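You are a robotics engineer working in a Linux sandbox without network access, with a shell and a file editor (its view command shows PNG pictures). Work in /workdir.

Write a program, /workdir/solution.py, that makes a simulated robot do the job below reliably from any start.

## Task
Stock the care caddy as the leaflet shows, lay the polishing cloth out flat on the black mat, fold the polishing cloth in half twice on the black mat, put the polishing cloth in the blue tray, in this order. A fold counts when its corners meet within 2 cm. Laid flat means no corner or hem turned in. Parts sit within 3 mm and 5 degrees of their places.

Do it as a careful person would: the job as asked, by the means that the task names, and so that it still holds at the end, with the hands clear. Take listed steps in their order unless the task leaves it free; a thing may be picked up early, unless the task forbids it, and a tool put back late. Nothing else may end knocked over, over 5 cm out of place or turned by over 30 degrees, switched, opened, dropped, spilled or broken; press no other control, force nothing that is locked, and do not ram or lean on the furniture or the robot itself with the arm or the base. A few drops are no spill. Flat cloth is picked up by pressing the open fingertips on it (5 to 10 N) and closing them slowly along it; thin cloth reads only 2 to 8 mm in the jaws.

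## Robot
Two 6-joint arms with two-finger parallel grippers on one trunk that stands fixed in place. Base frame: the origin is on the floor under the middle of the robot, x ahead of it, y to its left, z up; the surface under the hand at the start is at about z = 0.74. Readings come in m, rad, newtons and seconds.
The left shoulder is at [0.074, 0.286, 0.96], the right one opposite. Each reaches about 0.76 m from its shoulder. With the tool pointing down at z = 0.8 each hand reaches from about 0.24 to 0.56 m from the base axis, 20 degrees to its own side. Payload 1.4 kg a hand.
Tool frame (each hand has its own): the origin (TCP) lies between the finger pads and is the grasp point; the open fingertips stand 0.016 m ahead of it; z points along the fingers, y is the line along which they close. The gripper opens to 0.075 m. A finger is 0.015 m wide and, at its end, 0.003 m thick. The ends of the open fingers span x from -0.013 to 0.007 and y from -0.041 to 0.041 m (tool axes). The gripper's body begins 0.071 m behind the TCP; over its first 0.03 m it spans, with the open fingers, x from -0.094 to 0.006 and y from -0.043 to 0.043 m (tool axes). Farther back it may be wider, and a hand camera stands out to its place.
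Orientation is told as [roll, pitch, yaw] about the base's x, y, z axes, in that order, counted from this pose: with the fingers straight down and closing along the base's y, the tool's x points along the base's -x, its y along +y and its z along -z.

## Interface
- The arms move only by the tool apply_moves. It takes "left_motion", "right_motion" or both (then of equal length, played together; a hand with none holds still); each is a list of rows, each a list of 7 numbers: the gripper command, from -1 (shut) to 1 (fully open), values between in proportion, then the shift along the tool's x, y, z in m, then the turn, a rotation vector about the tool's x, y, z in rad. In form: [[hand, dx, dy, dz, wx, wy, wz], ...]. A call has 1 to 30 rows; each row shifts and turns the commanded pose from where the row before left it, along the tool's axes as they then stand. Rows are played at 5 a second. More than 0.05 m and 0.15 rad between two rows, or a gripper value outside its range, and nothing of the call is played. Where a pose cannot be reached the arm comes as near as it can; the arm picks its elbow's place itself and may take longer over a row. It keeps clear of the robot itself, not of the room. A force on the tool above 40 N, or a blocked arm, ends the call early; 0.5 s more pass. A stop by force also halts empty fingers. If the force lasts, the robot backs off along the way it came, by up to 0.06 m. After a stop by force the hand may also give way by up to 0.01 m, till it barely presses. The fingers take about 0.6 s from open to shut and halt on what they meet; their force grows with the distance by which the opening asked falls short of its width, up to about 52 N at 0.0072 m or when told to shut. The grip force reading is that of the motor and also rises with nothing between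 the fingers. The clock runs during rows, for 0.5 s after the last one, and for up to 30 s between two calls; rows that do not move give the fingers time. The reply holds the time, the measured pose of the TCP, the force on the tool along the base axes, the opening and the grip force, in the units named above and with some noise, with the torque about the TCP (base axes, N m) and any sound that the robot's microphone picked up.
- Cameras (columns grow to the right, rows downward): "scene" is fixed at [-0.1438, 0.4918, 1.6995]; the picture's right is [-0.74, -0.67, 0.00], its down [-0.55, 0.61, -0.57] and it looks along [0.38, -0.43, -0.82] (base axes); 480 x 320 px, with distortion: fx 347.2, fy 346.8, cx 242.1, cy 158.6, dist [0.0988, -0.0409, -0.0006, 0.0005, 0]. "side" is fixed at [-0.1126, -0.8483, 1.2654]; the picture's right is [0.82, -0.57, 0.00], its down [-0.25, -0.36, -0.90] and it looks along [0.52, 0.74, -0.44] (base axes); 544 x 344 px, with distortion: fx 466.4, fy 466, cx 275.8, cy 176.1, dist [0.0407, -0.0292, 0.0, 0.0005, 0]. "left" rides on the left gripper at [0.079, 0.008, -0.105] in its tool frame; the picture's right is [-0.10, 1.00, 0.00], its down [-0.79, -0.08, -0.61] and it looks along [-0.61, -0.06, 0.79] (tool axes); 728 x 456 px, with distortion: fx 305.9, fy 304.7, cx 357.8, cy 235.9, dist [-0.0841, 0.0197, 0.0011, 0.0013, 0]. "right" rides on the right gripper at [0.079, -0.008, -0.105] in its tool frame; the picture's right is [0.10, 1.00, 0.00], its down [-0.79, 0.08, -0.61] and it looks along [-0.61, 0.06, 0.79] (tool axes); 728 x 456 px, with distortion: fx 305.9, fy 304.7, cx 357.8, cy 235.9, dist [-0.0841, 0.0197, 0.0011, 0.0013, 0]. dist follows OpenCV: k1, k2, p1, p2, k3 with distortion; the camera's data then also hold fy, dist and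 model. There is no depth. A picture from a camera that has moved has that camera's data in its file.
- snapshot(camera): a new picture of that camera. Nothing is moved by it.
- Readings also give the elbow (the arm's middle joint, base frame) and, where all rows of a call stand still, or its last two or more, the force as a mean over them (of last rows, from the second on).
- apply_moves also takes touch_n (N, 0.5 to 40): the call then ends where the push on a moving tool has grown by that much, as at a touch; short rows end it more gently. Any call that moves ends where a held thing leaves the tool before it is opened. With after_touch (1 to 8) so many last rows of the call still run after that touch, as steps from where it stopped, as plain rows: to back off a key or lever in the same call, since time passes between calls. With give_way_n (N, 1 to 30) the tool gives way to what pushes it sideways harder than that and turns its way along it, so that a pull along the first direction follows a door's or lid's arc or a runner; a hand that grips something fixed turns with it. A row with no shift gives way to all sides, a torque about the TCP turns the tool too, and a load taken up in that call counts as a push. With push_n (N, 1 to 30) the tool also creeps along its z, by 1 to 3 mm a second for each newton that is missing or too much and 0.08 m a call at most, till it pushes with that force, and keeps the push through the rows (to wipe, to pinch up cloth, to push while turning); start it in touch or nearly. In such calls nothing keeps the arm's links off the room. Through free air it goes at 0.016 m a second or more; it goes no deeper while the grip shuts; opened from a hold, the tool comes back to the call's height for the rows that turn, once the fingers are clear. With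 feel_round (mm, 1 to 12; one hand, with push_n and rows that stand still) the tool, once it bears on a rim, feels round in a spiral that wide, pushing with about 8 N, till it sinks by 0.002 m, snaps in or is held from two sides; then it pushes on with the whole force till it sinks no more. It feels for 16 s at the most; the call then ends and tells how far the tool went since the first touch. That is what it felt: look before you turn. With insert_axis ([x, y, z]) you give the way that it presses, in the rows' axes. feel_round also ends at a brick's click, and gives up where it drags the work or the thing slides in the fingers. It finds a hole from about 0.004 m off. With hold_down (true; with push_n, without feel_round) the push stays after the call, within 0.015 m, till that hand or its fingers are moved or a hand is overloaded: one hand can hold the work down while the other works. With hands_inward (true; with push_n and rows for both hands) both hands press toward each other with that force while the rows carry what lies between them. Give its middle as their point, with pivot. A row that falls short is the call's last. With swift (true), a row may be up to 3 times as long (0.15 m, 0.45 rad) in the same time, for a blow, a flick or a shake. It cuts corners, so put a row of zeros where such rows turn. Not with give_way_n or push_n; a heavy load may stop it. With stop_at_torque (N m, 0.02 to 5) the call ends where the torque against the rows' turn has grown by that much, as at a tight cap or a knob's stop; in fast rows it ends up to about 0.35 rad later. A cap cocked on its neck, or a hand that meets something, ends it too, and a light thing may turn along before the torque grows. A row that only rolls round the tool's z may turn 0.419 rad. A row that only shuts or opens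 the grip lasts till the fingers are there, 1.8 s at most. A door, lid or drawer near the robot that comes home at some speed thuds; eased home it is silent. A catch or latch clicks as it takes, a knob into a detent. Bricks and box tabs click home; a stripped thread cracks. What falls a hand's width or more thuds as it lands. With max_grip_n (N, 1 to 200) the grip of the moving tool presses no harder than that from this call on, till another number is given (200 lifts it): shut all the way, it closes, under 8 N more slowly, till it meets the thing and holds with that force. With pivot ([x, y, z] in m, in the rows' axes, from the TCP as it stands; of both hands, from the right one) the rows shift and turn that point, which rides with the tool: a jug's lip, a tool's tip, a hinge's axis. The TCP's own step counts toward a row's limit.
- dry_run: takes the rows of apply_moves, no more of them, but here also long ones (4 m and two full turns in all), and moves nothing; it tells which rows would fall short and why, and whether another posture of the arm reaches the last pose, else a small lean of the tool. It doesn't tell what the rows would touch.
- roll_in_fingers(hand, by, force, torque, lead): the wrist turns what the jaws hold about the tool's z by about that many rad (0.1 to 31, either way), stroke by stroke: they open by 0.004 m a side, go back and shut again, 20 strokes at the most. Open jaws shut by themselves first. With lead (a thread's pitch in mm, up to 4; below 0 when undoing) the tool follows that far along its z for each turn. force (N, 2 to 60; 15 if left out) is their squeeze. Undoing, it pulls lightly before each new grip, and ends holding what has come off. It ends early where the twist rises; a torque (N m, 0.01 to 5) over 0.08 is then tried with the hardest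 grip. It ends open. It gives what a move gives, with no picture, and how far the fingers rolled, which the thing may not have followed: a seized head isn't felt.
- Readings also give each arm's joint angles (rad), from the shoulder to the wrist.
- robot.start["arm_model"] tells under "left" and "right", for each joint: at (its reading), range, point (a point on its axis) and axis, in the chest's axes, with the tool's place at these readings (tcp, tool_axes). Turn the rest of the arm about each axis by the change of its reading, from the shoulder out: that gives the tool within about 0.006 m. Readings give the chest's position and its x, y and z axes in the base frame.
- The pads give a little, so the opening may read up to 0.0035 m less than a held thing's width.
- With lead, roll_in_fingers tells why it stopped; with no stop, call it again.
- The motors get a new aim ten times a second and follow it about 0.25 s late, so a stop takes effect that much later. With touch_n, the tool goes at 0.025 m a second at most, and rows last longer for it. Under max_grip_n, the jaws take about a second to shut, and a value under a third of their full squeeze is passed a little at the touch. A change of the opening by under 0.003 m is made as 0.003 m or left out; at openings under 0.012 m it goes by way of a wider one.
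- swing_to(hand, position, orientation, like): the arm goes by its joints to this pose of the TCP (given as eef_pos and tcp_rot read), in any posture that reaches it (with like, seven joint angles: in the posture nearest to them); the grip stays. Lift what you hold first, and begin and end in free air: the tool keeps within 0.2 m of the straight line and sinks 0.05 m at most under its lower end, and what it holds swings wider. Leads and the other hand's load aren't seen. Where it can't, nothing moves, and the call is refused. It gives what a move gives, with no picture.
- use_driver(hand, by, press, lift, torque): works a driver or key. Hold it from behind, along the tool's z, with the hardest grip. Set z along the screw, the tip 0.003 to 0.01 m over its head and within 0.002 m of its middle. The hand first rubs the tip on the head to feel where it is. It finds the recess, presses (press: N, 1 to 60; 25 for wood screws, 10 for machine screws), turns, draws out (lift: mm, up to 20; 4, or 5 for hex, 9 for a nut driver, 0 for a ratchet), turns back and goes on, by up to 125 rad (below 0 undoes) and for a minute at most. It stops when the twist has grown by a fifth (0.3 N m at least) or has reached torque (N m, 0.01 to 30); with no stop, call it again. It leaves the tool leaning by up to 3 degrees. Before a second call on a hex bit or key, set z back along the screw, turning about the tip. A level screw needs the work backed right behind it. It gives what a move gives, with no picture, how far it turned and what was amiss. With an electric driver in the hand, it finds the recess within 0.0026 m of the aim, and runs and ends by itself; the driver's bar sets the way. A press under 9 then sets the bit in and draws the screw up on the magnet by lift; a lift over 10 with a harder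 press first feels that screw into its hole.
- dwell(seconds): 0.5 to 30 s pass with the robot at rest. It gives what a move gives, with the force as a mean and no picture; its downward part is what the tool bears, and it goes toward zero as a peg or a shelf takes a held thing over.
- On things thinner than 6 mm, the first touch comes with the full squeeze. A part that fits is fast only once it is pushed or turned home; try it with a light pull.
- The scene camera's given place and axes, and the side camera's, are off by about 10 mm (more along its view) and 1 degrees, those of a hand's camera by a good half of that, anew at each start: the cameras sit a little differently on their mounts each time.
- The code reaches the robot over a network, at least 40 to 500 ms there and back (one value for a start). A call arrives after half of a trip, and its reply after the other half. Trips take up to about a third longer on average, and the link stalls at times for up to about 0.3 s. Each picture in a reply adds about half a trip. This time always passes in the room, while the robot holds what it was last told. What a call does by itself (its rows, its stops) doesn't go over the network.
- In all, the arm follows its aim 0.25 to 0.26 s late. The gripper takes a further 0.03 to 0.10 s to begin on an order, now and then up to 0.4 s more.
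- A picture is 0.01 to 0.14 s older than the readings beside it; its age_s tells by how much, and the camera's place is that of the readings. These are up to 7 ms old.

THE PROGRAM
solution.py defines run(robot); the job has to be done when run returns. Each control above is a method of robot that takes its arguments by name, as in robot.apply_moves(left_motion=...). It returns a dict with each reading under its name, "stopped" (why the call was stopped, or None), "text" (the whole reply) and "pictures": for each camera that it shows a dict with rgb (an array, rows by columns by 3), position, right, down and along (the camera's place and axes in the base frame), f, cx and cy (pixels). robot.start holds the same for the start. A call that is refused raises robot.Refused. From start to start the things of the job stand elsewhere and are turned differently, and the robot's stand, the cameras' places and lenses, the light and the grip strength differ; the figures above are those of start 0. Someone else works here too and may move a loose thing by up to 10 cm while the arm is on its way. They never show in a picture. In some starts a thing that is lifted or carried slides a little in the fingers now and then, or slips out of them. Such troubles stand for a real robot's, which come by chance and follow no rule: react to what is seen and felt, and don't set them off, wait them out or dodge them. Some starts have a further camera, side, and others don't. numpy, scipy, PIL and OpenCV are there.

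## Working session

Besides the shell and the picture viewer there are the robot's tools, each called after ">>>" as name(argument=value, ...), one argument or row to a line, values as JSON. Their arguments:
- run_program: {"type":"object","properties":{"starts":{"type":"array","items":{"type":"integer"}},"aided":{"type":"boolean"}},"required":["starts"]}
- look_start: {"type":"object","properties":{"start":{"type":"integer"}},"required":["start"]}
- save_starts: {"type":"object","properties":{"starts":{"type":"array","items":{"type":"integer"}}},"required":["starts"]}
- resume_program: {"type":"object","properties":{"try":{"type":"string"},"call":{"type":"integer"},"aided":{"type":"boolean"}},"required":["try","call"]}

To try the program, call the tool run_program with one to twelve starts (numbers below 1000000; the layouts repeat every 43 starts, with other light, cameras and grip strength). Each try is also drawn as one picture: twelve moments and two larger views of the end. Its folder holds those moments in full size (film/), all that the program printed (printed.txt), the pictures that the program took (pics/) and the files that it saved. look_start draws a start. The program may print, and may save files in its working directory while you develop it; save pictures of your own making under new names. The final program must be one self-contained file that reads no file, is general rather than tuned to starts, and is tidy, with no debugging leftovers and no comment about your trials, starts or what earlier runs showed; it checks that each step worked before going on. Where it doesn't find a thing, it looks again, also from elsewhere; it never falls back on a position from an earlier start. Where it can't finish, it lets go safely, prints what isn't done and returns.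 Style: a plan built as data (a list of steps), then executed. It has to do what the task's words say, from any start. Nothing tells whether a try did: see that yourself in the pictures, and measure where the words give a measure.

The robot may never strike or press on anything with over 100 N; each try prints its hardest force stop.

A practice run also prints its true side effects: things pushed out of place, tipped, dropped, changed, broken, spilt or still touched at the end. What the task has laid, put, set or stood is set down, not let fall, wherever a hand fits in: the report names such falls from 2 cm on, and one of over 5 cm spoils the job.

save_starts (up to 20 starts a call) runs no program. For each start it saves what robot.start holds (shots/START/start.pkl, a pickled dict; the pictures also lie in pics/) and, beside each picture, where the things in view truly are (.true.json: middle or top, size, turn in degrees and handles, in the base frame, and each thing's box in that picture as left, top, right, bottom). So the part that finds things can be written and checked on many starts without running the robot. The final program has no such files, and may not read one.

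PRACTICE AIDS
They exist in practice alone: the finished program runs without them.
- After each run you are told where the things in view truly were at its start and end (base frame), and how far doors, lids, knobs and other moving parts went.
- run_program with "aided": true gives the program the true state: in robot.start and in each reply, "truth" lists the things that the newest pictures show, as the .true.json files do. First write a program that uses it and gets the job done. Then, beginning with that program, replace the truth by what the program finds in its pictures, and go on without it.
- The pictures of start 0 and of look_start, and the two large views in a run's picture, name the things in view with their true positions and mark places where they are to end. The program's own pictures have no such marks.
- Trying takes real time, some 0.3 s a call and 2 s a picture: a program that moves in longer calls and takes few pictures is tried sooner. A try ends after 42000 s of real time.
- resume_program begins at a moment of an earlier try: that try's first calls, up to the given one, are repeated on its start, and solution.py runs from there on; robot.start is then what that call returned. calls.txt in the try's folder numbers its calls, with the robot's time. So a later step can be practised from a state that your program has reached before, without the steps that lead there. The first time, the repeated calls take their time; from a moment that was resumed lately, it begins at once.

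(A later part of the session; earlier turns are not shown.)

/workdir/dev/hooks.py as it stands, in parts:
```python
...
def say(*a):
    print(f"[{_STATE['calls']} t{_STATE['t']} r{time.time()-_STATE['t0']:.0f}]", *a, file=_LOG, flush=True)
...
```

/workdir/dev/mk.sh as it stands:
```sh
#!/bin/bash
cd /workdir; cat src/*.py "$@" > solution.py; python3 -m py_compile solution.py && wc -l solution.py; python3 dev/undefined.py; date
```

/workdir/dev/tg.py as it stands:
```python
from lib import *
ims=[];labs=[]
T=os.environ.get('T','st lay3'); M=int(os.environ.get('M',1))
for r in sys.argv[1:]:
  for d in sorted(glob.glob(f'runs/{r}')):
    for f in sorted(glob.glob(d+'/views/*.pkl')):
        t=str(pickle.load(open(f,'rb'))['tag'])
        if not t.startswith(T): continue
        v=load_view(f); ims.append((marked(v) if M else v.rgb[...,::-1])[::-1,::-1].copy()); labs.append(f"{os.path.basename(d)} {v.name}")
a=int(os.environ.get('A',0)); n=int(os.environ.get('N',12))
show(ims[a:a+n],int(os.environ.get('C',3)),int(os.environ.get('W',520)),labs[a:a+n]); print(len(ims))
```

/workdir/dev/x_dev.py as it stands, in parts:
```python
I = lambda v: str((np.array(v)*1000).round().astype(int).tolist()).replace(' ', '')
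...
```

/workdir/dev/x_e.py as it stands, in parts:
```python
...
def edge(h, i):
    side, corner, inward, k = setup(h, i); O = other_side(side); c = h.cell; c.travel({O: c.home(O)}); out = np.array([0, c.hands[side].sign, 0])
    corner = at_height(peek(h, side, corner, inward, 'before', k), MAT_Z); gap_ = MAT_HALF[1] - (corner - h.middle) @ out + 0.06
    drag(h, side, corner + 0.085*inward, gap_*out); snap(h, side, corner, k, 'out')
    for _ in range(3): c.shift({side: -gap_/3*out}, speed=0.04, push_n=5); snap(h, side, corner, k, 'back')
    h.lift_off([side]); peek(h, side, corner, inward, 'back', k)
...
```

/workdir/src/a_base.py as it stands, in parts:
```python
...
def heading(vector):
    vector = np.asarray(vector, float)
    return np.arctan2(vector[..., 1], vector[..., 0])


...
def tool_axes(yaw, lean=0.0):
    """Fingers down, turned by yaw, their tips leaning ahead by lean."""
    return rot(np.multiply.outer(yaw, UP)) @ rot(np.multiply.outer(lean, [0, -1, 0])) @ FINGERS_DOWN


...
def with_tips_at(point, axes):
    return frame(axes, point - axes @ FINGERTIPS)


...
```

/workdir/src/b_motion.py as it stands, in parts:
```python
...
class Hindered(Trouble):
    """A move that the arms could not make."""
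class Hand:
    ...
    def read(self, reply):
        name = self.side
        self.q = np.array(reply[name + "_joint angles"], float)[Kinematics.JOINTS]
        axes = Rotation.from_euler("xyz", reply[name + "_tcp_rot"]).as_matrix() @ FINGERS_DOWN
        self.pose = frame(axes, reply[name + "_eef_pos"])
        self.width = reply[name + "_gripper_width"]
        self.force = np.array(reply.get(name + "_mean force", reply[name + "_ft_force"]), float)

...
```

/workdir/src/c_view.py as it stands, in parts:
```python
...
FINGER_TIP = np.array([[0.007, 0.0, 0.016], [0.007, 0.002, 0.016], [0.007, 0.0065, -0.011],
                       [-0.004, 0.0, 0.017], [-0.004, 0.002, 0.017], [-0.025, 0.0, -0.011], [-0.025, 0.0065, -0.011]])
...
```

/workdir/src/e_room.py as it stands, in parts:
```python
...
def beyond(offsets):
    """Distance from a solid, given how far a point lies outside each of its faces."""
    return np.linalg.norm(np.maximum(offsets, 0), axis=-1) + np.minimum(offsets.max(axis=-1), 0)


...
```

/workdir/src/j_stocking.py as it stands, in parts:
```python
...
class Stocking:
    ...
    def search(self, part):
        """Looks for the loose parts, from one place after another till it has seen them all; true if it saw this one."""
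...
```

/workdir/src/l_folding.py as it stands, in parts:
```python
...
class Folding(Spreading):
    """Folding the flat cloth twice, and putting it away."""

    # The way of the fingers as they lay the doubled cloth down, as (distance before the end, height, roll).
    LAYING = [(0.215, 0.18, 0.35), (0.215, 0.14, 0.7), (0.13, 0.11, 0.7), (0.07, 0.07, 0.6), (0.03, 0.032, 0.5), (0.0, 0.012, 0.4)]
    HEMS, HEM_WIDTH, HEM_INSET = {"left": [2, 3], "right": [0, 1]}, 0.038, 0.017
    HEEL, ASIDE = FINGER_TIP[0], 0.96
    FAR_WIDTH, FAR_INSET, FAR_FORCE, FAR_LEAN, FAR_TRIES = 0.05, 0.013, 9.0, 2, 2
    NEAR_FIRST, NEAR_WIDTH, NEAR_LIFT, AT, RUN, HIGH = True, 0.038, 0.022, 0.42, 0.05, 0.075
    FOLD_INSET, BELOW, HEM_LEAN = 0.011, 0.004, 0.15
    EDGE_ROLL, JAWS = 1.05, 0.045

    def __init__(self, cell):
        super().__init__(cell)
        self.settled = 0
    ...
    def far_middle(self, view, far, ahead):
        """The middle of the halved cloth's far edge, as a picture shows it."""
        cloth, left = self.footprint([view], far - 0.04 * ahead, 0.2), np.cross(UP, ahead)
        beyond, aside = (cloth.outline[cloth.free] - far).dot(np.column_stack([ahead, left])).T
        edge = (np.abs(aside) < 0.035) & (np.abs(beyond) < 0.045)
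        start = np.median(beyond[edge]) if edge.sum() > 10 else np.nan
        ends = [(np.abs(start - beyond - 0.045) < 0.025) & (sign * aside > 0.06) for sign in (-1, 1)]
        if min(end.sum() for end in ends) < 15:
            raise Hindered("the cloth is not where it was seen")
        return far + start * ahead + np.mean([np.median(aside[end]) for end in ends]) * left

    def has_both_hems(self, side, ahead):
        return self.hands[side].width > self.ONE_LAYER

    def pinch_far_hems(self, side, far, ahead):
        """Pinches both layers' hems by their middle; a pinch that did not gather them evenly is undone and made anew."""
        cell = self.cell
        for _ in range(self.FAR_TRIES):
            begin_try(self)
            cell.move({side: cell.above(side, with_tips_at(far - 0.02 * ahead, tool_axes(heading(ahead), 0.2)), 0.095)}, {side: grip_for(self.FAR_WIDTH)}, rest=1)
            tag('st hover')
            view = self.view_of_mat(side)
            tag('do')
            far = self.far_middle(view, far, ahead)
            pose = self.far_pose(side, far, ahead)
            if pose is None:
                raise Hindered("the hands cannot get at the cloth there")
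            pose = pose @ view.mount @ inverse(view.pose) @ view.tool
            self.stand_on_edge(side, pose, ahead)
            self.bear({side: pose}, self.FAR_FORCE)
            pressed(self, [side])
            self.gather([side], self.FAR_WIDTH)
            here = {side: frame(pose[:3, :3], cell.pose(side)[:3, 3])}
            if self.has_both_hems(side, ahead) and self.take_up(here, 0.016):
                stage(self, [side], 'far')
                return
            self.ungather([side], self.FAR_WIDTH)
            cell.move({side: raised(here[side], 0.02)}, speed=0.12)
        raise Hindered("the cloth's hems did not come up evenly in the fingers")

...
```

View /workdir/view/a.png

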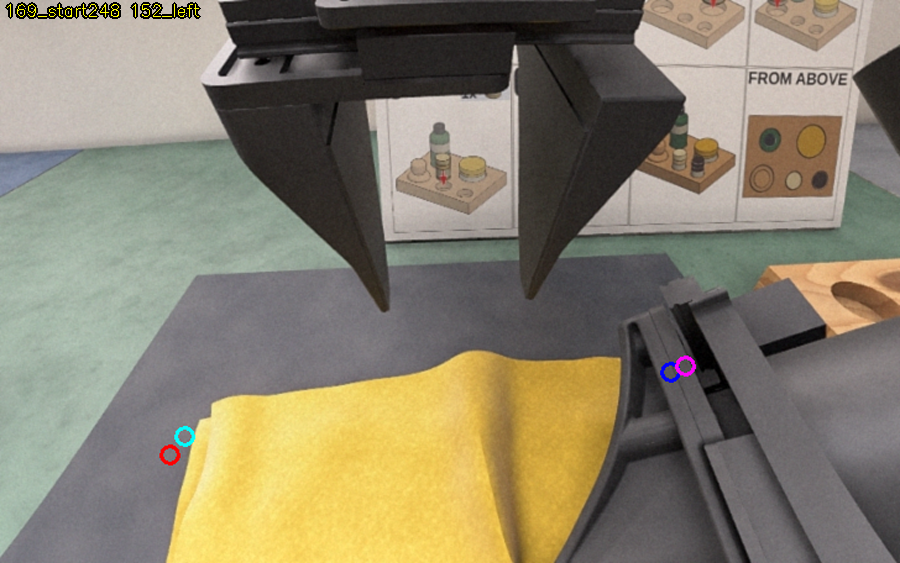

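```bash
cd /workdir; python3 - <<'E'
import re
p='src/l_folding.py'; s=open(p).read()
old=s[s.index("        edge = (np.abs(aside) < 0.035) & (np.abs(beyond) < 0.045)"):s.index("    def has_both_hems")]
new='''        edge = (np.abs(aside) < 0.06) & (np.abs(beyond) < 0.045)
        start = np.percentile(beyond[edge], 35) if edge.sum() > 10 else np.nan
        ends = {sign: (np.abs(start - beyond - 0.032) < 0.016) & (sign * aside > 0.11) for sign in (-1, 1)}
        middles = [np.median(aside[end]) - sign * self.HALF for sign, end in ends.items() if end.sum() > 12]
        say('   far', I(start), 'middles', I(np.array(middles)))
        if not middles:
            raise Hindered("the cloth is not where it was seen")
        return far + start * ahead + np.mean(middles) * left

'''
s=s.replace(old,new)
s=s.replace("with_tips_at(far - 0.02 * ahead, tool_axes(heading(ahead), 0.2)), 0.095)","with_tips_at(far + 0.02 * ahead, tool_axes(heading(ahead), 0.1)), 0.095)")
s=s.replace("HEEL, ASIDE = FINGER_TIP[0], 0.96","HEEL, ASIDE, HALF = FINGER_TIP[0], 0.96, 0.141")
open(p,'w').write(s)
E
echo "170 168_start248 134 look('F');h.fold_again();look('G');h.settle();look('G')" >> dev/resume.txt; dev/mk.sh dev/hooks.py dev/x_dev.py dev/x_w.py; cat dev/x_dev.py; cat dev/hooks.py
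```

```text
3102 solution.py
undefined: []
unknown self attrs: ['__dict__', 'mem']
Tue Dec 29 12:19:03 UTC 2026

I = lambda v: str((np.array(v)*1000).round().astype(int).tolist()).replace(' ', '')
def corners(): return np.array(TR()['own_corners'])
def label(g):
    if not isinstance(g, Grasp) or not TR(): return g if not isinstance(g, Grasp) else '?'
    d = np.linalg.norm((corners() - g.tip)[:, :2], axis=1); return f"{np.argmin(d)}{'' if np.sort(d)[1] > 0.035 else '+'}" if d.min() < 0.022 else '-'
def short_trace(): return ' | '.join(l.strip()[-70:] for l in traceback.format_exc().splitlines() if ('File' in l and 'solution' in l) or 'Error' in l)[-500:]
def state(h, t):
    if h.quad is None: return
    k = corners(); D = np.linalg.norm(k[:, None]-k[None], axis=2); f, q = h.seen, h.quad; more = ''
    if f.area > 0.06 or t[0] != 'S':
        ids = [int(np.argmin(np.linalg.norm(k-p, axis=1))) for p in q.corners]
        more = f"sides {I(q.sides)} fill {q.fill:.3f} dent {I(q.dent)} yaw {math.degrees(q.yaw):.0f} "
        if t[0] == 'S': more += f"off {I((q.middle-h.best_place())[:2])} miss {I(q.missing)} blunt {I(q.blunt)} true {I([(k[i]-p)@w for i, p, w in zip(ids, q.corners, q.inwards)])} z {I(k[ids, 2]-0.744)}"
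        else: more += f"box {I(q.box)} mat {int(h.on_mat())} " + (f"at {I(k - np.r_[k.mean(0)[:2], MAT_Z])} MAX {D.max()*1000:.0f} xy {np.linalg.norm((k[:, None]-k[None])[..., :2], axis=2).max()*1000:.0f}" if D.max() < 0.12 else "MEET " + str({f'{i}{j}': int(D[i, j]*1000) for i in range(4) for j in range(i) if D[i, j] < 0.12}).replace(' ', '').replace("'", '') + f" z {I(k[:, 2] - MAT_Z)} xy {I((k - q.middle)[:, :2])}")
        if t[0] == 'T': more += f" tray {I(np.abs(h.in_tray_axes(f.outline)).max(0))} mid {I(h.in_tray_axes(f.middle))} top {TR()['top_z']}"
    say('STATE', t, f"open {TR()['lies_open']} area {f.area:.4f}", more); checkpoint(h.cell, h)
def checkpoint(c, h=None):
    os.makedirs('ck', exist_ok=True)
    st = {k: v for k, v in c.rig.robot.start.items() if k != 'pictures'}
    if not os.path.exists('ck/start.pkl'): pickle.dump(dict(st, pictures={s: c.rig.robot.start['pictures'][s] for s in SIDES}), open('ck/start.pkl', 'wb'))
    more = dict(things={n: (type(t).__name__, t.__dict__) for n, t in c.room.things.items()}, tray=c.tray.place, caddy=c.caddy.place)
    if h is not None and hasattr(h, 'mem'): more['h'] = dict(mem=h.mem); more['quad'] = {k: v for k, v in h.quad.__dict__.items() if isinstance(v, (np.ndarray, float, int, list))}
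    k = _STATE['stocking']; more['loose'] = [p.name for p in k.loose]; more['poses'] = {p.name: v for p, v in k.poses.items()}
    pickle.dump(dict(hands={s: {k: v for k, v in h.__dict__.items() if k != 'arm'} for s, h in c.hands.items()}, errors={s: a.errors for s, a in c.arms.items()},
                     sightings=pickle.dumps([]), mat=c.mat.place, truth=dict(_STATE['truth']), calls=_STATE['calls'], **more), open(f"ck/{_STATE['calls']}.pkl", 'wb'))
def parts_by_truth(c):
    for p in PARTS:
        if TR(p.name): c.room.things[p.name] = p.post(standing(at_height(TR(p.name)['centre'], TR(p.name)['foot_top_z'][0])))
_KINDS = {'lay the': 'S', 'find the polishing': 'S', 'fold the polishing cloth in half again': 'G', 'fold the': 'F', 'put the': 'T'}
def kind(step): return next((v for k, v in _KINDS.items() if step.name.startswith(k)), None)
def begin(step):
    _STATE['n'] = _STATE.get('n', -1) + (kind(step) is not None); _STATE['label'] = f"{kind(step)}{_STATE['n']}" if kind(step) else ''
    tag(('over ' if step.name.startswith('find the pol') else 'do ') + _STATE['label'] if kind(step) else 'survey' if step.name.startswith('find') else 'stock')
def tag(t): _STATE['tag'] = 'over ' + _STATE['label'] if t == 'over' else t
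def after(step):
    if kind(step) and TR(): state(_STATE['cloth'], _STATE['label'])
    elif not kind(step) and _STATE['cell'].caddy is not None: checkpoint(_STATE['cell'])
_WORDS = next((l.split()[1:] for l in open('/workdir/dev/resume.txt') if l.strip() and l.split()[0] == os.path.basename(os.getcwd())[:3]), [])
def first_step(plan):
    c, h, k = _STATE['cell'], plan[6].actions[0][1].__self__, plan[1].put_down.__self__; _STATE.update(cloth=h, stocking=k)
    if _WORDS == ['cloth']:
        tag('survey'); c.survey(); parts_by_truth(c); return 6
    if not _WORDS: return 0
    d = pickle.load(open(f'/workdir/runs/{_WORDS[0]}/ck/{_WORDS[1]}.pkl', 'rb'))
    for s in SIDES: 'probe' in _WORDS[2] or c.hands[s].__dict__.update(d['hands'][s]); c.arms[s].errors = d['errors'][s]
    c.mat, c.tray, c.caddy = Mat(d['mat']), Tray(d['tray']), Caddy(d['caddy']); _STATE['truth'] = d['truth']; _STATE['calls'] = d['calls']
    for n, (cls, x) in d['things'].items(): t = globals()[cls].__new__(globals()[cls]); t.__dict__.update(x); c.room.things[n] = t
    h.__dict__.update(d.get('h', {}))
    if 'quad' in d: h.quad = Quad.__new__(Quad); h.quad.__dict__.update(d['quad'])
    if 'loose' in d: k.loose = [p for p in PARTS if p.name in d['loose']]; k.poses = {p: d['poses'][p.name] for p in PARTS if p.name in d['poses']}
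    def look(t='S'): _STATE['label'] = t + 'r'; tag('over'); h.find_in_tray() if t == 'T' else h.find(); state(h, t + 'r'); tag('do')
    def upto(n): del plan[n:]
    for n in ' '.join(_WORDS[2:]).split(';'):
        try: result = eval(n, dict(globals(), c=c, h=h, k=k, look=look, plan=plan, upto=upto))
        except Exception: say('ERROR', short_trace()); result = None; break
    return result if type(result) is int else len(plan)
def probe(h, places):
    c = h.cell; x, y, _ = h.middle
    c.travel({side: c.stance(side, [max(x - 0.06, 0.27), y + hand.sign * 0.21, 1.06], -hand.sign * 0.9) for side, hand in h.hands.items()}, dict.fromkeys(SIDES, OPEN_WIDTH), rest=1)
    class Done(Exception): pass
    def stop(poses, *a): raise Done(str({s: (round(math.degrees(heading(p[:3, 1]))) - 90, round(math.degrees(math.acos(-p[2, 2])))) for s, p in poses.items()}))
    h.hover = stop
    for dx, dy, yaw in places:
        q = h.quad = Quad.__new__(Quad); q.yaw = math.radians(yaw); q.middle = h.best_place() + [dx, dy, 0.003]
        q.corners = q.middle + 0.2 * level(q.yaw + np.radians([-135, -45, 45, 135]))
        try: h.fold_once()
        except Done as e: say('ok', dx, dy, yaw, e)
        except Hindered as e: say('no', dx, dy, yaw)
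STOPS, BESIDE, SHRINK, SHORT, WATCH, DEEP, ROLL, MODE = [], 0.024, 0.012, 0.047, True, 0.022, 0.35, 'D'
def nearest_truth(p):
    if not TR(): return ''
    d = p - corners(); return [I(x) for x in d[np.argsort(np.linalg.norm(d, axis=1))[:2]]]
SPARE, XE = 0.0, 0.325
AT = 0.052
def span(h):
    if not TR(): return np.zeros(2)
    k = corners(); o = np.argsort(k[:, 1]); pairs = [(a, b) for a in sorted(o[:2]) for b in o[2:] if (a - b) % 2]
    return np.array([apart(k[a], k[b]) for a, b in pairs][:2])
STRIP, INSIDE, NEAR, SLACK, RUN, FARLEAN, NEARLEAN = 0.012, 0.005, 0.011, 0.002, 0.18, 14, 0.22
HIGH, LAST, LEANS, INSET, UNDER, STROKE, BACK, WIPE = 1.0, 125, 0.9, 0.024, 0.032, 1.0, 0.016, (0.038, 0.055)
def stage(h, sides, name):
    if not TR() or not WATCH or (WATCH is not True and name not in WATCH): return
    t = _STATE.get('tag'); tag('st ' + name); [h.cell.look(s) for s in sides[:1]]; tag(t); k = corners(); o = np.mean([h.cell.tips(s) for s in sides], axis=0)
    say('   ST', name, *[f'{i}:' + I(k[i] - at_height(o, MAT_Z)) for i in range(4)], 'z', I(o[2] - MAT_Z), 'w', I([h.hands[s].width*10 for s in sides]), 'top', I(TR()['top_z'] - MAT_Z), 'F', h.hands[sides[0]].force.round(0))
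def knob(**k):
    for n, v in k.items(): setattr(Folding, n, v) if hasattr(Folding, n) else globals().update({n: v})
def pressed(h, pose, ahead):
    c = h.cell; _STATE['span'] = span(h)
    if TR() and WATCH: tag('st pressed'); say('   inside', I(10 * h.edge_beyond(apply(c.pose('left'), h.HEEL), ahead)), 'F', h.hands['left'].force.round(1), 'tilt', I(c.pose('left')[2, 1] - pose[2, 1])); tag('do'); _STATE['span'] = span(h)
_run = run
def run(robot):
    robot = Spy(robot)
    if len(_WORDS) > 1: robot.start = pickle.load(open(f'/workdir/runs/{_WORDS[0]}/ck/start.pkl', 'rb'))
    try: _run(robot)
    except Exception: say('CRASH', short_trace())
    say('END')
def part_truth(part):
    t = TR(part.name)
    return [I((np.array(t['centre']) - TR('care caddy')['centre'])[:2] - HOLES[part.name][:2]), t['foot_top_z'], t['tilt']] if t else []

# ---------------- development hooks ----------------
import pickle, time, os, sys, traceback
np.set_printoptions(precision=3, suppress=True, linewidth=200)
_LOG = open('log.txt', 'w')
_STATE = dict(calls=0, truth={}, t0=time.time(), shots=0, t=0, label='G', was='')
def say(*a):
    print(f"[{_STATE['calls']} t{_STATE['t']} r{time.time()-_STATE['t0']:.0f}]", *a, file=_LOG, flush=True)
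def TR(name='polishing cloth'):
    return _STATE['truth'].get(name)
class Spy:
    def __init__(self, robot):
        self._r = robot; self.start = robot.start; self.Refused = robot.Refused
        _STATE['truth'].update({t['name']: t for t in robot.start.get('truth', [])})
    def __getattr__(self, name):
        f = getattr(self._r, name)
        def call(**kw):
            r = f(**kw); _STATE['calls'] += 1; _STATE['t'] = r.get('t', _STATE['t'])
            _STATE['truth'].update({t['name']: t for t in r.get('truth', [])})
            odd = {k: v for k, v in r.items() if k not in ('text', 'truth', 'pictures', 't', 'taken') and not k.startswith(('left_', 'right_', 'chest')) and 'joints allow' not in k and k != 'stops so far' and v is not None}
            if odd and name != 'dry_run': say('   note', name, {k: v for k, v in kw.items() if 'motion' not in k}, str(odd)[:330])
            if name == 'dry_run' and 'short' in r['text']: print(_STATE['calls'], 'DRY', {k: v for k, v in odd.items()}, file=_CALLS, flush=True)
            return r
        return call
    def __getstate__(self): return dict(start=self.start)
    def __setstate__(self, d): self.__dict__.update(d); self._r = None
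_look = Cell.look
def _spy_look(self, side, *a, **k):
    v = _look(self, side, *a, **k); _STATE['shots'] += 1
    os.makedirs('views', exist_ok=True)
    v.name = f"{_STATE['calls']:03d}_{side}"
    d = {k: x for k, x in v.__dict__.items() if k not in ('images', 'hidden', 'rgb')}
    d['png'] = cv2.imencode('.png', v.rgb)[1]; d['hid'] = np.packbits(v.hidden); d['truth'] = dict(_STATE['truth']); d['tag'] = _STATE.get('tag')
    d['tools'] = {s: self.pose(s) for s in SIDES}; d['widths'] = {s: self.hands[s].width for s in SIDES}; d['mat'] = None if self.mat is None else self.mat.place
    pickle.dump(d, open(f'views/{v.name}.pkl', 'wb'))
    return v
Cell.look = _spy_look
def tag(t): _STATE['tag'] = t
_CALLS = open('calls.log', 'w')
_take = Rig.take
def _spy_take(self, reply):
    r = _take(self, reply); c = _STATE.get('cell')
    if c: print(_STATE['calls'], _STATE['t'], sys._getframe(2).f_code.co_name, *[f"{s[0]} tips {((c.tips(s) - MAT_Z*UP)*1000).round().astype(int).tolist()} aim {((h.aim - h.pose)[:3, 3]*1000).round().astype(int).tolist()} F {h.force.round(1).tolist()} w {h.width*1000:.1f} tilt {c.pose(s)[2, 1]*1000:.0f} |".replace(', ', ',') for s, h in self.hands.items()], file=_CALLS, flush=True)
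    return r
Rig.take = _spy_take
_cell = Cell.__init__
def _spy_cell(self, robot): _cell(self, robot); _STATE['cell'] = self
Cell.__init__ = _spy_cell
```

>>> resume_program(
  try="168_start248",
  call=134,
  aided=true,
)

```text
start 248: the program ran to its end; ended at 267 s after 50 calls; force stops 0; side effects: none; picture: runs/170_start248/film.png
truly, at the start (base frame, m): floor oil bottle middle [0.376, -0.426, 0.79], turned -166.0 degrees; beeswax jar middle [0.276, -0.441, 0.76], turned 175.0 degrees; felt buffer middle [0.195, -0.436, 0.764], turned -21.0 degrees; light stain pot middle [0.315, -0.267, 0.763], turned 128.0 degrees; dark stain pot middle [0.219, -0.336, 0.763], turned 97.0 degrees; polishing cloth middle [0.537, 0.375, 0.76], its own corners [[0.484, 0.345, 0.741], [0.537, 0.248, 0.741], [0.473, 0.335, 0.766], [0.591, 0.465, 0.741]], 22% lying open; black mat top [0.353, 0.03, 0.744], turned -90.0 degrees; tray top [0.315, 0.39, 0.744], turned -88.0 degrees; care caddy middle [0.423, -0.295, 0.753], turned -90.0 degrees; leaflet middle [0.662, -0.139, 0.873], turned -91.0 degrees; blue tray middle [0.315, 0.39, 0.75], turned -88.0 degrees
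truly, at the end (base frame, m): floor oil bottle middle [0.376, -0.426, 0.79], turned -166.0 degrees; beeswax jar middle [0.276, -0.441, 0.76], turned 175.0 degrees; felt buffer middle [0.195, -0.436, 0.764], turned -21.0 degrees; light stain pot middle [0.315, -0.267, 0.763], turned 128.0 degrees; dark stain pot middle [0.219, -0.336, 0.763], turned 97.0 degrees; polishing cloth middle [0.356, 0.09, 0.753], its own corners [[0.379, 0.002, 0.751], [0.378, 0.007, 0.753], [0.439, 0.031, 0.751], [0.423, 0.028, 0.748]], 29% lying open; black mat top [0.353, 0.03, 0.744], turned -90.0 degrees; tray top [0.315, 0.39, 0.744], turned -88.0 degrees; care caddy middle [0.423, -0.295, 0.753], turned -90.0 degrees; blue tray middle [0.315, 0.39, 0.75], turned -88.0 degrees; leaflet middle [0.662, -0.139, 0.873], turned -91.0 degrees
```

```bash
cd /workdir; cat runs/170_start248/log.txt | tail -40
```

```text
[137 t195.7 r6] STATE Fr open 0.51 area 0.0429 sides [146,293,146,291] fill 0.966 dent 1 yaw 0 box [150,296] mat 1 MEET {21:9,30:12} z [1,1,9,8] xy [[49,159],[68,-127],[67,-132],[56,151]]
[140 t200.1 r13]    near [6,7,3] edge -6 ends 301 [7,301,0] hand [100,194,157]
[148 t214.1 r79]    pinch {'right': 6.6} W 0.038
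[151 t218.2 r109]    ST pinched 0:[-9,-46,1] 1:[18,-326,1] 2:[16,-331,9] 3:[-3,-55,9] z 160 w [499] top 26 F [-1.  0. -1.]
[153 t220.5 r128]    far -5 middles [-1]
[155 t222.8 r147]    stand deep -19 aside 24 z 71 F [-1.1  1.4  3.2]
[160 t228.4 r187] TRY NF l lean 2 W 50 in 11 F 8 tilt 2,-12 slid [0,-2] | w 8.1 came [[14,15],[18,19]] | spans [280,276] tails [[-115,136],[-116,123]]
[162 t229.5 r196]    ST far 0:[-16,136,1] 1:[8,-117,2] 2:[10,-118,8] 3:[-9,123,8] z 17 w [78] top 28 F [ 1. -0.  0.]
[170 t243.7 r269] STATE Gr open 0.28 area 0.0224 sides [145,156,153,155] fill 0.834 dent 25 yaw -4 box [161,167] mat 1 at [[-25,-15,9],[-24,-10,10],[30,12,7],[18,13,3]] MAX 61 xy 61
[172 t247.6 r275]    fold at -2
[184 t266.9 r351] STATE Gr open 0.29 area 0.0229 sides [147,163,150,156] fill 0.803 dent 23 yaw -12 box [160,178] mat 1 at [[-26,-15,7],[-27,-10,9],[34,14,7],[18,11,4]] MAX 67 xy 67
[184 t266.9 r351] END
```

```bash
cd /workdir; ls runs/170_start248/views; T='' N=12 C=3 W=620 ./py dev/tg.py '170_*'; sed -n 1,60p runs/170_start248/calls.log | cut -c1-220
```

```text
136_left.pkl
137_right.pkl
140_right.pkl
151_left.pkl
153_left.pkl
155_left.pkl
158_left.pkl
160_left.pkl
162_left.pkl
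169_left.pkl
170_right.pkl
172_left.pkl
183_left.pkl
184_right.pkl
14
135 195.7 go l tips [303,228,317] aim [-2,2,4] F [0.2,-0.6,-0.4] w 75.0 tilt 208 | r tips [303,-186,318] aim [-1,-3,4] F [0.1,-0.5,-0.4] w 75.0 tilt -130 |
138 198.7 go l tips [415,204,160] aim [-116,26,156] F [-2.5,0.7,-0.2] w 49.9 tilt 7 | r tips [310,6,100] aim [-4,-194,222] F [-0.5,-1.8,-0.4] w 37.9 tilt 4 |
139 200.1 go l tips [415,204,160] aim [4,0,-1] F [-1.2,0.1,-0.2] w 49.9 tilt 7 | r tips [308,3,64] aim [7,6,34] F [1.5,1.6,0.1] w 37.9 tilt -3 |
141 201.8 go l tips [416,204,160] aim [4,0,-1] F [-1.3,-0.4,-0.3] w 49.9 tilt 7 | r tips [318,7,10] aim [-9,-3,56] F [-0.6,0.1,0.0] w 37.9 tilt -2 |
142 202.6 trim l tips [416,204,160] aim [4,0,-1] F [-2.0,1.3,-0.6] w 49.9 tilt 7 | r tips [321,9,9] aim [-5,-6,-5] F [-1.2,-1.2,-0.3] w 37.9 tilt -1 |
143 203.4 trim l tips [416,204,160] aim [4,0,-1] F [-1.6,-0.3,0.0] w 49.9 tilt 7 | r tips [321,7,8] aim [3,4,0] F [0.5,2.1,0.6] w 37.9 tilt 3 |
144 204.2 trim l tips [416,204,160] aim [4,0,-1] F [-2.4,0.8,-0.4] w 49.9 tilt 7 | r tips [319,4,8] aim [2,2,1] F [-0.6,1.0,0.1] w 37.9 tilt -0 |
145 205.3 go l tips [416,204,160] aim [4,0,-1] F [-1.1,0.1,0.1] w 49.9 tilt 7 | r tips [318,5,6] aim [0,0,4] F [0.0,-0.2,7.9] w 37.9 tilt 2 |
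146 206.3 go l tips [416,204,160] aim [4,0,-1] F [-1.6,0.0,0.6] w 49.9 tilt 7 | r tips [318,5,7] aim [-1,-3,-13] F [0.1,-0.9,1.7] w 37.9 tilt 1 |
147 207.3 go l tips [416,204,160] aim [3,0,-1] F [-1.8,0.0,-0.3] w 49.9 tilt 7 | r tips [318,5,6] aim [3,3,-6] F [-1.1,-0.3,12.1] w 37.9 tilt 5 |
148 214.1 gather l tips [417,205,160] aim [3,0,-1] F [-1.2,0.1,-0.2] w 49.9 tilt 5 | r tips [320,7,6] aim [-5,-6,-23] F [-0.4,-0.8,10.7] w 6.6 tilt 12 |
149 215.6 go l tips [417,205,160] aim [3,0,-1] F [-0.5,0.8,0.3] w 49.9 tilt 5 | r tips [319,2,18] aim [-5,-2,-35] F [-0.6,-1.4,-0.5] w 2.9 tilt -6 |
150 218.2 go l tips [417,205,160] aim [3,0,-1] F [-1.2,0.4,-0.7] w 49.9 tilt 5 | r tips [318,-3,20] aim [5,26,8] F [0.2,1.5,0.1] w 2.7 tilt 808 |
152 220.5 go l tips [466,2,98] aim [-50,195,64] F [-1.6,0.3,1.1] w 49.9 tilt -56 | r tips [318,-3,20] aim [-3,2,-2] F [-0.2,0.0,0.2] w 2.7 tilt 807 |
154 222.8 go l tips [439,8,7] aim [26,-4,84] F [-1.1,1.4,3.2] w 49.9 tilt 2 | r tips [319,-3,21] aim [-3,1,-3] F [0.0,0.7,-0.3] w 2.7 tilt 809 |
156 223.9 go l tips [439,8,7] aim [-5,-2,-17] F [-2.3,2.0,9.6] w 49.9 tilt 2 | r tips [318,-3,20] aim [-3,2,-3] F [0.3,-0.8,0.5] w 2.7 tilt 809 |
157 224.9 go l tips [439,9,7] aim [-5,-3,-29] F [0.7,0.2,8.0] w 49.9 tilt 2 | r tips [318,-3,20] aim [-3,2,-3] F [-0.5,-0.1,-0.1] w 2.7 tilt 809 |
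159 228.4 gather l tips [439,6,7] aim [-2,-1,-19] F [1.0,-0.1,7.8] w 8.1 tilt -12 | r tips [318,-3,20] aim [-3,2,-2] F [0.1,0.1,0.6] w 2.7 tilt 809 |
161 229.5 go l tips [437,10,17] aim [0,-4,-30] F [0.7,-0.5,0.4] w 7.8 tilt 6 | r tips [318,-3,20] aim [-3,2,-2] F [0.1,-1.1,0.5] w 2.7 tilt 809 |
163 232.3 go l tips [436,8,168] aim [4,-7,-129] F [1.0,-0.4,-0.9] w 2.7 tilt -605 | r tips [319,0,176] aim [-6,-12,-162] F [-1.2,-1.7,-0.6] w 2.7 tilt 268 |
164 236.3 go l tips [437,102,13] aim [5,-93,162] F [-1.1,-0.8,0.9] w 2.7 tilt -809 | r tips [322,99,18] aim [2,-101,156] F [-1.4,-2.7,0.7] w 2.7 tilt -9 |
165 237.7 set_grips l tips [438,102,13] aim [0,-1,-3] F [-0.9,0.1,0.2] w 18.1 tilt -809 | r tips [321,99,14] aim [-3,1,-4] F [-1.3,-2.4,0.3] w 17.8 tilt -21 |
166 239.1 go l tips [439,141,12] aim [1,-38,-3] F [-1.3,-1.3,1.8] w 18.0 tilt -806 | r tips [322,136,16] aim [-3,-36,-6] F [-0.7,-2.3,0.8] w 17.8 tilt -19 |
167 240.1 go l tips [437,169,63] aim [2,-28,-55] F [-0.5,-0.8,-0.7] w 18.1 tilt -804 | r tips [318,134,74] aim [1,5,-64] F [1.3,0.9,0.1] w 17.8 tilt 52 |
168 243.7 go l tips [302,233,311] aim [144,-55,-244] F [0.7,0.1,-0.7] w 74.5 tilt 191 | r tips [304,-190,317] aim [1,327,-239] F [0.9,0.1,0.1] w 74.5 tilt -119 |
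171 247.6 go l tips [365,117,102] aim [-70,112,209] F [0.4,-0.7,0.4] w 69.6 tilt 1 | r tips [269,-401,236] aim [21,214,80] F [0.7,0.3,1.1] w 74.5 tilt -5 |
173 250.7 go l tips [374,138,62] aim [-12,-23,42] F [0.8,-0.1,1.6] w 44.5 tilt -861 | r tips [268,-401,236] aim [0,2,-5] F [-0.1,0.1,-1.4] w 74.5 tilt -5 |
174 251.8 go l tips [374,128,23] aim [-3,8,35] F [0.1,1.0,0.2] w 44.5 tilt -865 | r tips [268,-401,236] aim [1,2,-5] F [0.2,1.0,0.1] w 74.5 tilt -5 |
175 253.2 go l tips [372,98,23] aim [-5,26,-4] F [-0.8,1.9,1.1] w 44.5 tilt -871 | r tips [268,-401,236] aim [1,2,-5] F [0.3,-0.6,0.0] w 74.5 tilt -5 |
176 255.9 take_edge l tips [376,83,8] aim [-11,12,9] F [-0.5,1.3,3.0] w 2.7 tilt -876 | r tips [268,-401,236] aim [1,2,-5] F [0.4,0.4,0.5] w 74.5 tilt -5 |
177 256.7 set_grips l tips [376,83,8] aim [-3,0,-9] F [-0.9,0.9,3.3] w 2.7 tilt -876 | r tips [268,-401,236] aim [1,2,-5] F [0.2,0.2,0.3] w 74.5 tilt -5 |
178 259.5 go l tips [378,139,12] aim [-1,-53,-17] F [-0.4,-0.9,0.7] w 2.5 tilt -818 | r tips [268,-401,236] aim [1,2,-5] F [0.3,0.1,0.8] w 74.5 tilt -5 |
179 260.9 set_grips l tips [378,140,11] aim [1,1,-3] F [-0.8,0.2,1.3] w 17.5 tilt -820 | r tips [268,-401,236] aim [1,2,-5] F [0.3,-0.2,0.3] w 74.5 tilt -5 |
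180 262.2 go l tips [383,186,13] aim [-2,-43,-7] F [-0.4,-1.0,0.6] w 17.5 tilt -811 | r tips [268,-401,236] aim [1,2,-5] F [-0.8,0.0,-0.1] w 74.5 tilt -5 |
181 263.2 go l tips [378,216,66] aim [3,-30,-58] F [0.0,-0.5,-0.7] w 17.5 tilt -810 | r tips [268,-401,236] aim [1,2,-5] F [0.3,-0.3,-0.3] w 74.5 tilt -5 |
182 266.9 go l tips [306,233,319] aim [77,-12,-251] F [0.2,-0.7,0.5] w 75.0 tilt 205 | r tips [303,-191,317] aim [-23,-212,-86] F [-1.7,0.0,-1.0] w 74.5 tilt -121 |
```

View /workdir/view/a.png

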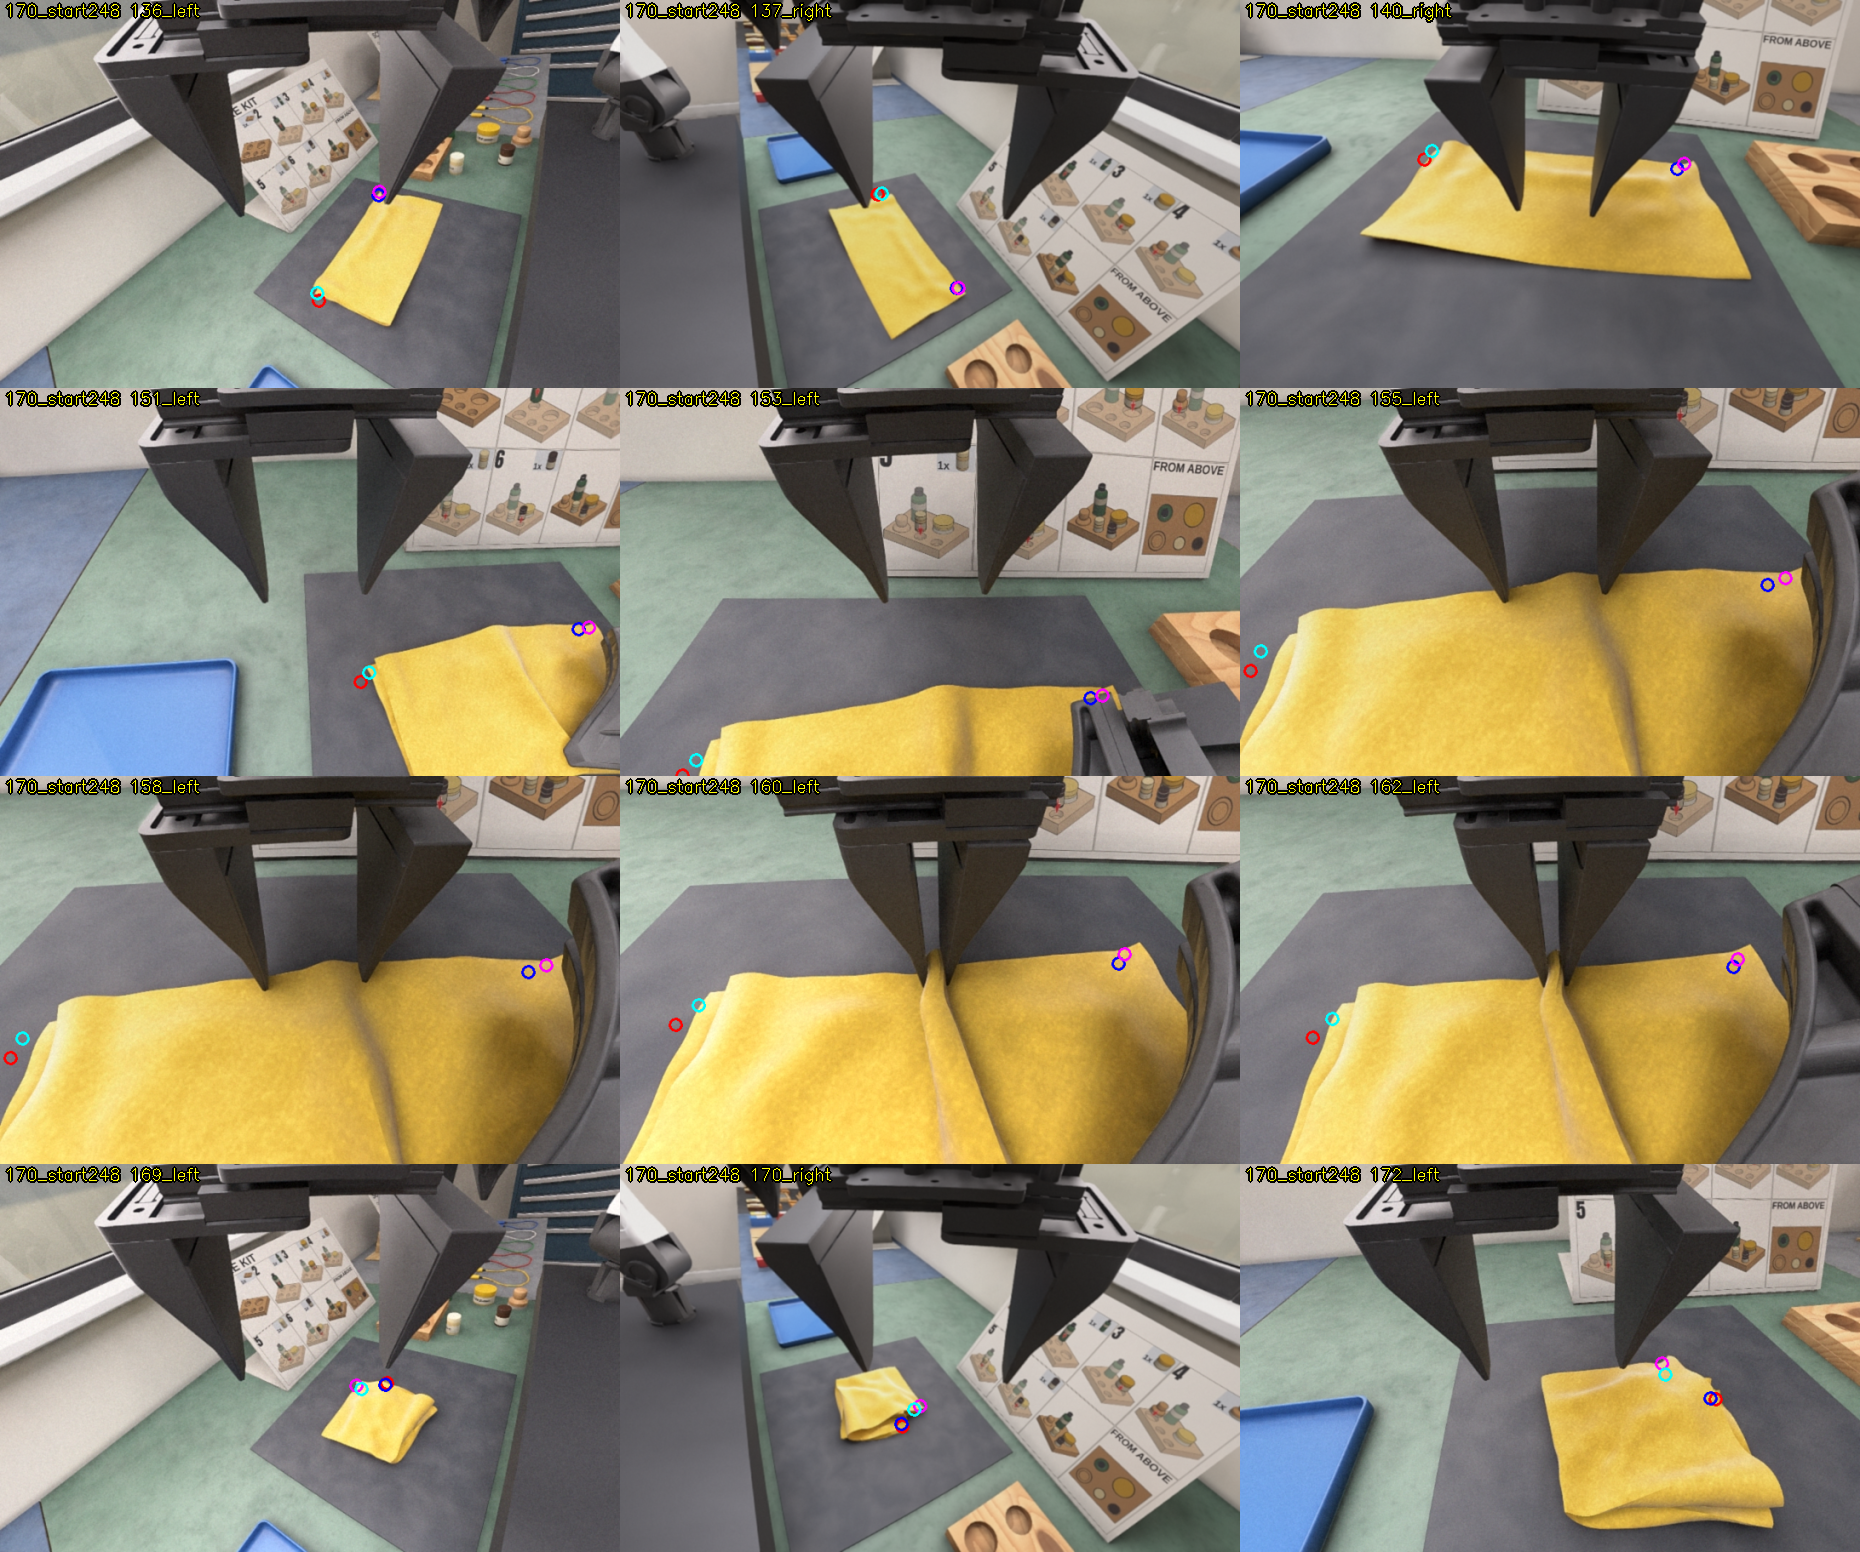

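```bash
cd /workdir; cat > dev/wd.py <<'E'
import glob,re,sys
for d in sorted(sum([glob.glob(f'runs/{r}_start*') for r in sys.argv[1:]],[])):
    L=open(d+'/log.txt').read().splitlines(); C=[l for l in open(d+'/calls.log') if ' tips ' in l]
    calls={int(l.split()[0]):l for l in C}
    last=None
    for l in L:
        if 'TRY' in l: last=l
        if 'STATE G' in l and last:
            n0=int(last[1:].split()[0]); n1=int(l[1:].split()[0])
            side=re.search(r'TRY (?:NF |FF )?(\w)',last).group(1)
            ws=[]
            for n in range(n0-2,n1):
                if n in calls:
                    m=re.findall(r'([lr]) tips \[(\S+)\].*? w (\S+)',calls[n])
                    x={a:(int(b.split(',')[2]),float(c)) for a,b,c in m}
                    o='r' if side=='l' else 'l'
                    if side in x and x[side][1]<12: ws.append(f"{x[side][1]}/{x[o][1] if x[o][1]<12 else ''}@{x[side][0]}")
            ws=[w for i,w in enumerate(ws) if i==0 or w.split('@')[0]!=ws[i-1].split('@')[0]]
            print(d[5:], re.sub(r'.*?(in \S+).*\| (w \S+ came \S+).*(tails \S+)',r'\1 \2 \3',last)[:110]); print('      ',' '.join(ws)); print('      ',re.search(r'(at .*|MEET.*)',l).group(1)[:90]); last=None
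E
python3 dev/wd.py 164 168 162 160 2>&1 | cut -c1-200 | head -90
```

```text
168_start19 in 15 w 3.6 came [[28,27],[33,30]] tails [[-79,110],[-75,72]]
       
       at 1 MEET {10:38,32:5} z [1,8,8,4] xy [[88,94],[93,56],[93,-84],[89,-84]]
168_start19 in 12 w 3.3 came [[25,19],[28,21]] tails [[-110,133],[-110,125]]
       
       at 1 at [[-29,-20,6],[-21,-1,2],[30,12,4],[19,10,3]] MAX 67 xy 67
168_start235 in 10 w 3.6 came [[26,24],[23,16]] tails [[-115,85],[-118,123]]
       
       at 1 at [[13,1,4],[-21,-18,5],[-23,-17,1],[31,34,5]] MAX 74 xy 74
168_start248 in 2 w 0.0 came [[-1,-1],[-2,-2]] tails [[-102,174],[-109,166]]
       
       at 1 MEET {21:7,30:11} z [1,1,7,7] xy [[53,156],[70,-124],[70,-129],[59,148]]
168_start248 in 15 w 4.3 came [[19,19],[17,25]] tails [[-105,139],[-110,103]]
       
       at 1 at [[-4,-10,2],[-2,-8,4],[2,-6,10],[4,25,1]] MAX 36 xy 36
168_start248 in 15 w 5.3 came [[26,24],[27,28]] tails [[-66,121],[-83,107]]
       
       at 1 at [[-7,-14,1],[-3,15,6],[8,-6,15],[1,4,2]] MAX 30 xy 29
168_start256 in 14 w 3.2 came [[27,20],[30,23]] tails [[-108,127],[-100,106]]
       
       at 1 MEET {21:27,30:16} z [6,2,1,1] xy [[98,-94],[78,99],[61,120],[87,-105]]
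168_start3 in 16 w 3.5 came [[17,29],[17,24]] tails [[-120,110],[-115,127]]
       
       at 1 at [[-3,-3,3],[-11,-8,2],[-5,-7,1],[19,18,5]] MAX 39 xy 39
168_start4 in 12 w 4.3 came [[25,14],[25,20]] tails [[-107,132],[-108,98]]
       
       at 1 at [[13,-8,1],[-45,8,1],[19,4,1],[13,-3,15]] MAX 64 xy 64
168_start5 in 13 w 3.2 came [[18,17],[20,16]] tails [[-131,116],[-114,114]]
       
       at 1 at [[-1,5,3],[-8,-7,1],[-1,-9,2],[11,11,9]] MAX 27 xy 26
168_start7 in 11 w 3.0 came [[35,17],[36,18]] tails [[-84,124],[-85,119]]
       
       at 0 MEET {21:4,30:6} z [3,1,3,8] xy [[59,133],[95,-117],[93,-120],[57,129]]
168_start7 in 16 w 3.9 came [[22,14],[18,15]] tails [[-95,122],[-127,117]]
       
       at 1 at [[8,1,1],[3,24,3],[-5,-14,5],[-5,-12,1]] MAX 40 xy 40
```

```bash
cd /workdir; ls runs/168_start5 runs/164_start* | head -30; tail -3 runs/168_start5/calls.log | cut -c1-250; grep -c . runs/168_start5/calls.log; grep -h TRY runs/164_*/log.txt | head -3; grep -n "TRY" runs/168_start5/log.txt
```

```text
runs/164_start217:
calls.log
calls.txt
ck
film
film.png
log.txt
pics
printed.txt
solution.py
views

runs/164_start219:
calls.log
calls.txt
ck
film
film.png
log.txt
pics
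printed.txt
solution.py
views

runs/164_start227:
calls.log
calls.txt
ck
film
film.png
358 703.5 let_go l tips [521,78,3] aim [1,-10,-4] F [0.4,-0.4,1.1] w 45.4 tilt -4 | r tips [521,-186,4] aim [-1,25,-1] F [1.5,-0.5,1.9] w 45.5 tilt -11 |
359 704.9 go l tips [521,89,58] aim [-3,-18,-59] F [-1.4,0.0,-0.5] w 45.4 tilt -35 | r tips [515,-197,60] aim [3,18,-57] F [-0.8,-0.5,-0.7] w 45.4 tilt -44 |
360 709.0 go l tips [308,146,316] aim [218,-70,-244] F [2.0,0.5,1.3] w 75.0 tilt 125 | r tips [306,-280,318] aim [217,90,-242] F [1.0,0.5,1.1] w 75.0 tilt -260 |
255
18:[190 t356.0 r2111] TRY 1 r lean 12 W 60 in 21 F 7 tilt 1,9 slid [3,1] | w 3.4 came [[26,19],[35,37]] BAD | spans [285,285] off [1,6] tails [[-127,112],[-112,102]]
20:[201 t382.9 r2272] TRY 2 r lean 0 W 52 in 15 F 10 tilt 2,14 slid [1,1] | w 7.3 came [[18,20],[20,17]] ok | spans [282,268] off [6,6] tails [[-130,114],[-114,116]]
22:[212 t405.4 r2430] TRY 3 r lean 4 W 60 in 10 F 6 tilt 3,1 slid [1,0] | w 2.7 came [[20,21],[22,33]] BAD | spans [282,271] off [5,8] tails [[-131,110],[-115,100]]
24:[223 t428.1 r2574] TRY 4 r lean 4 W 52 in 13 F 8 tilt 3,10 slid [3,2] | w 3.2 came [[18,17],[20,16]] ok | spans [282,264] off [6,6] tails [[-131,116],[-114,114]]
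```

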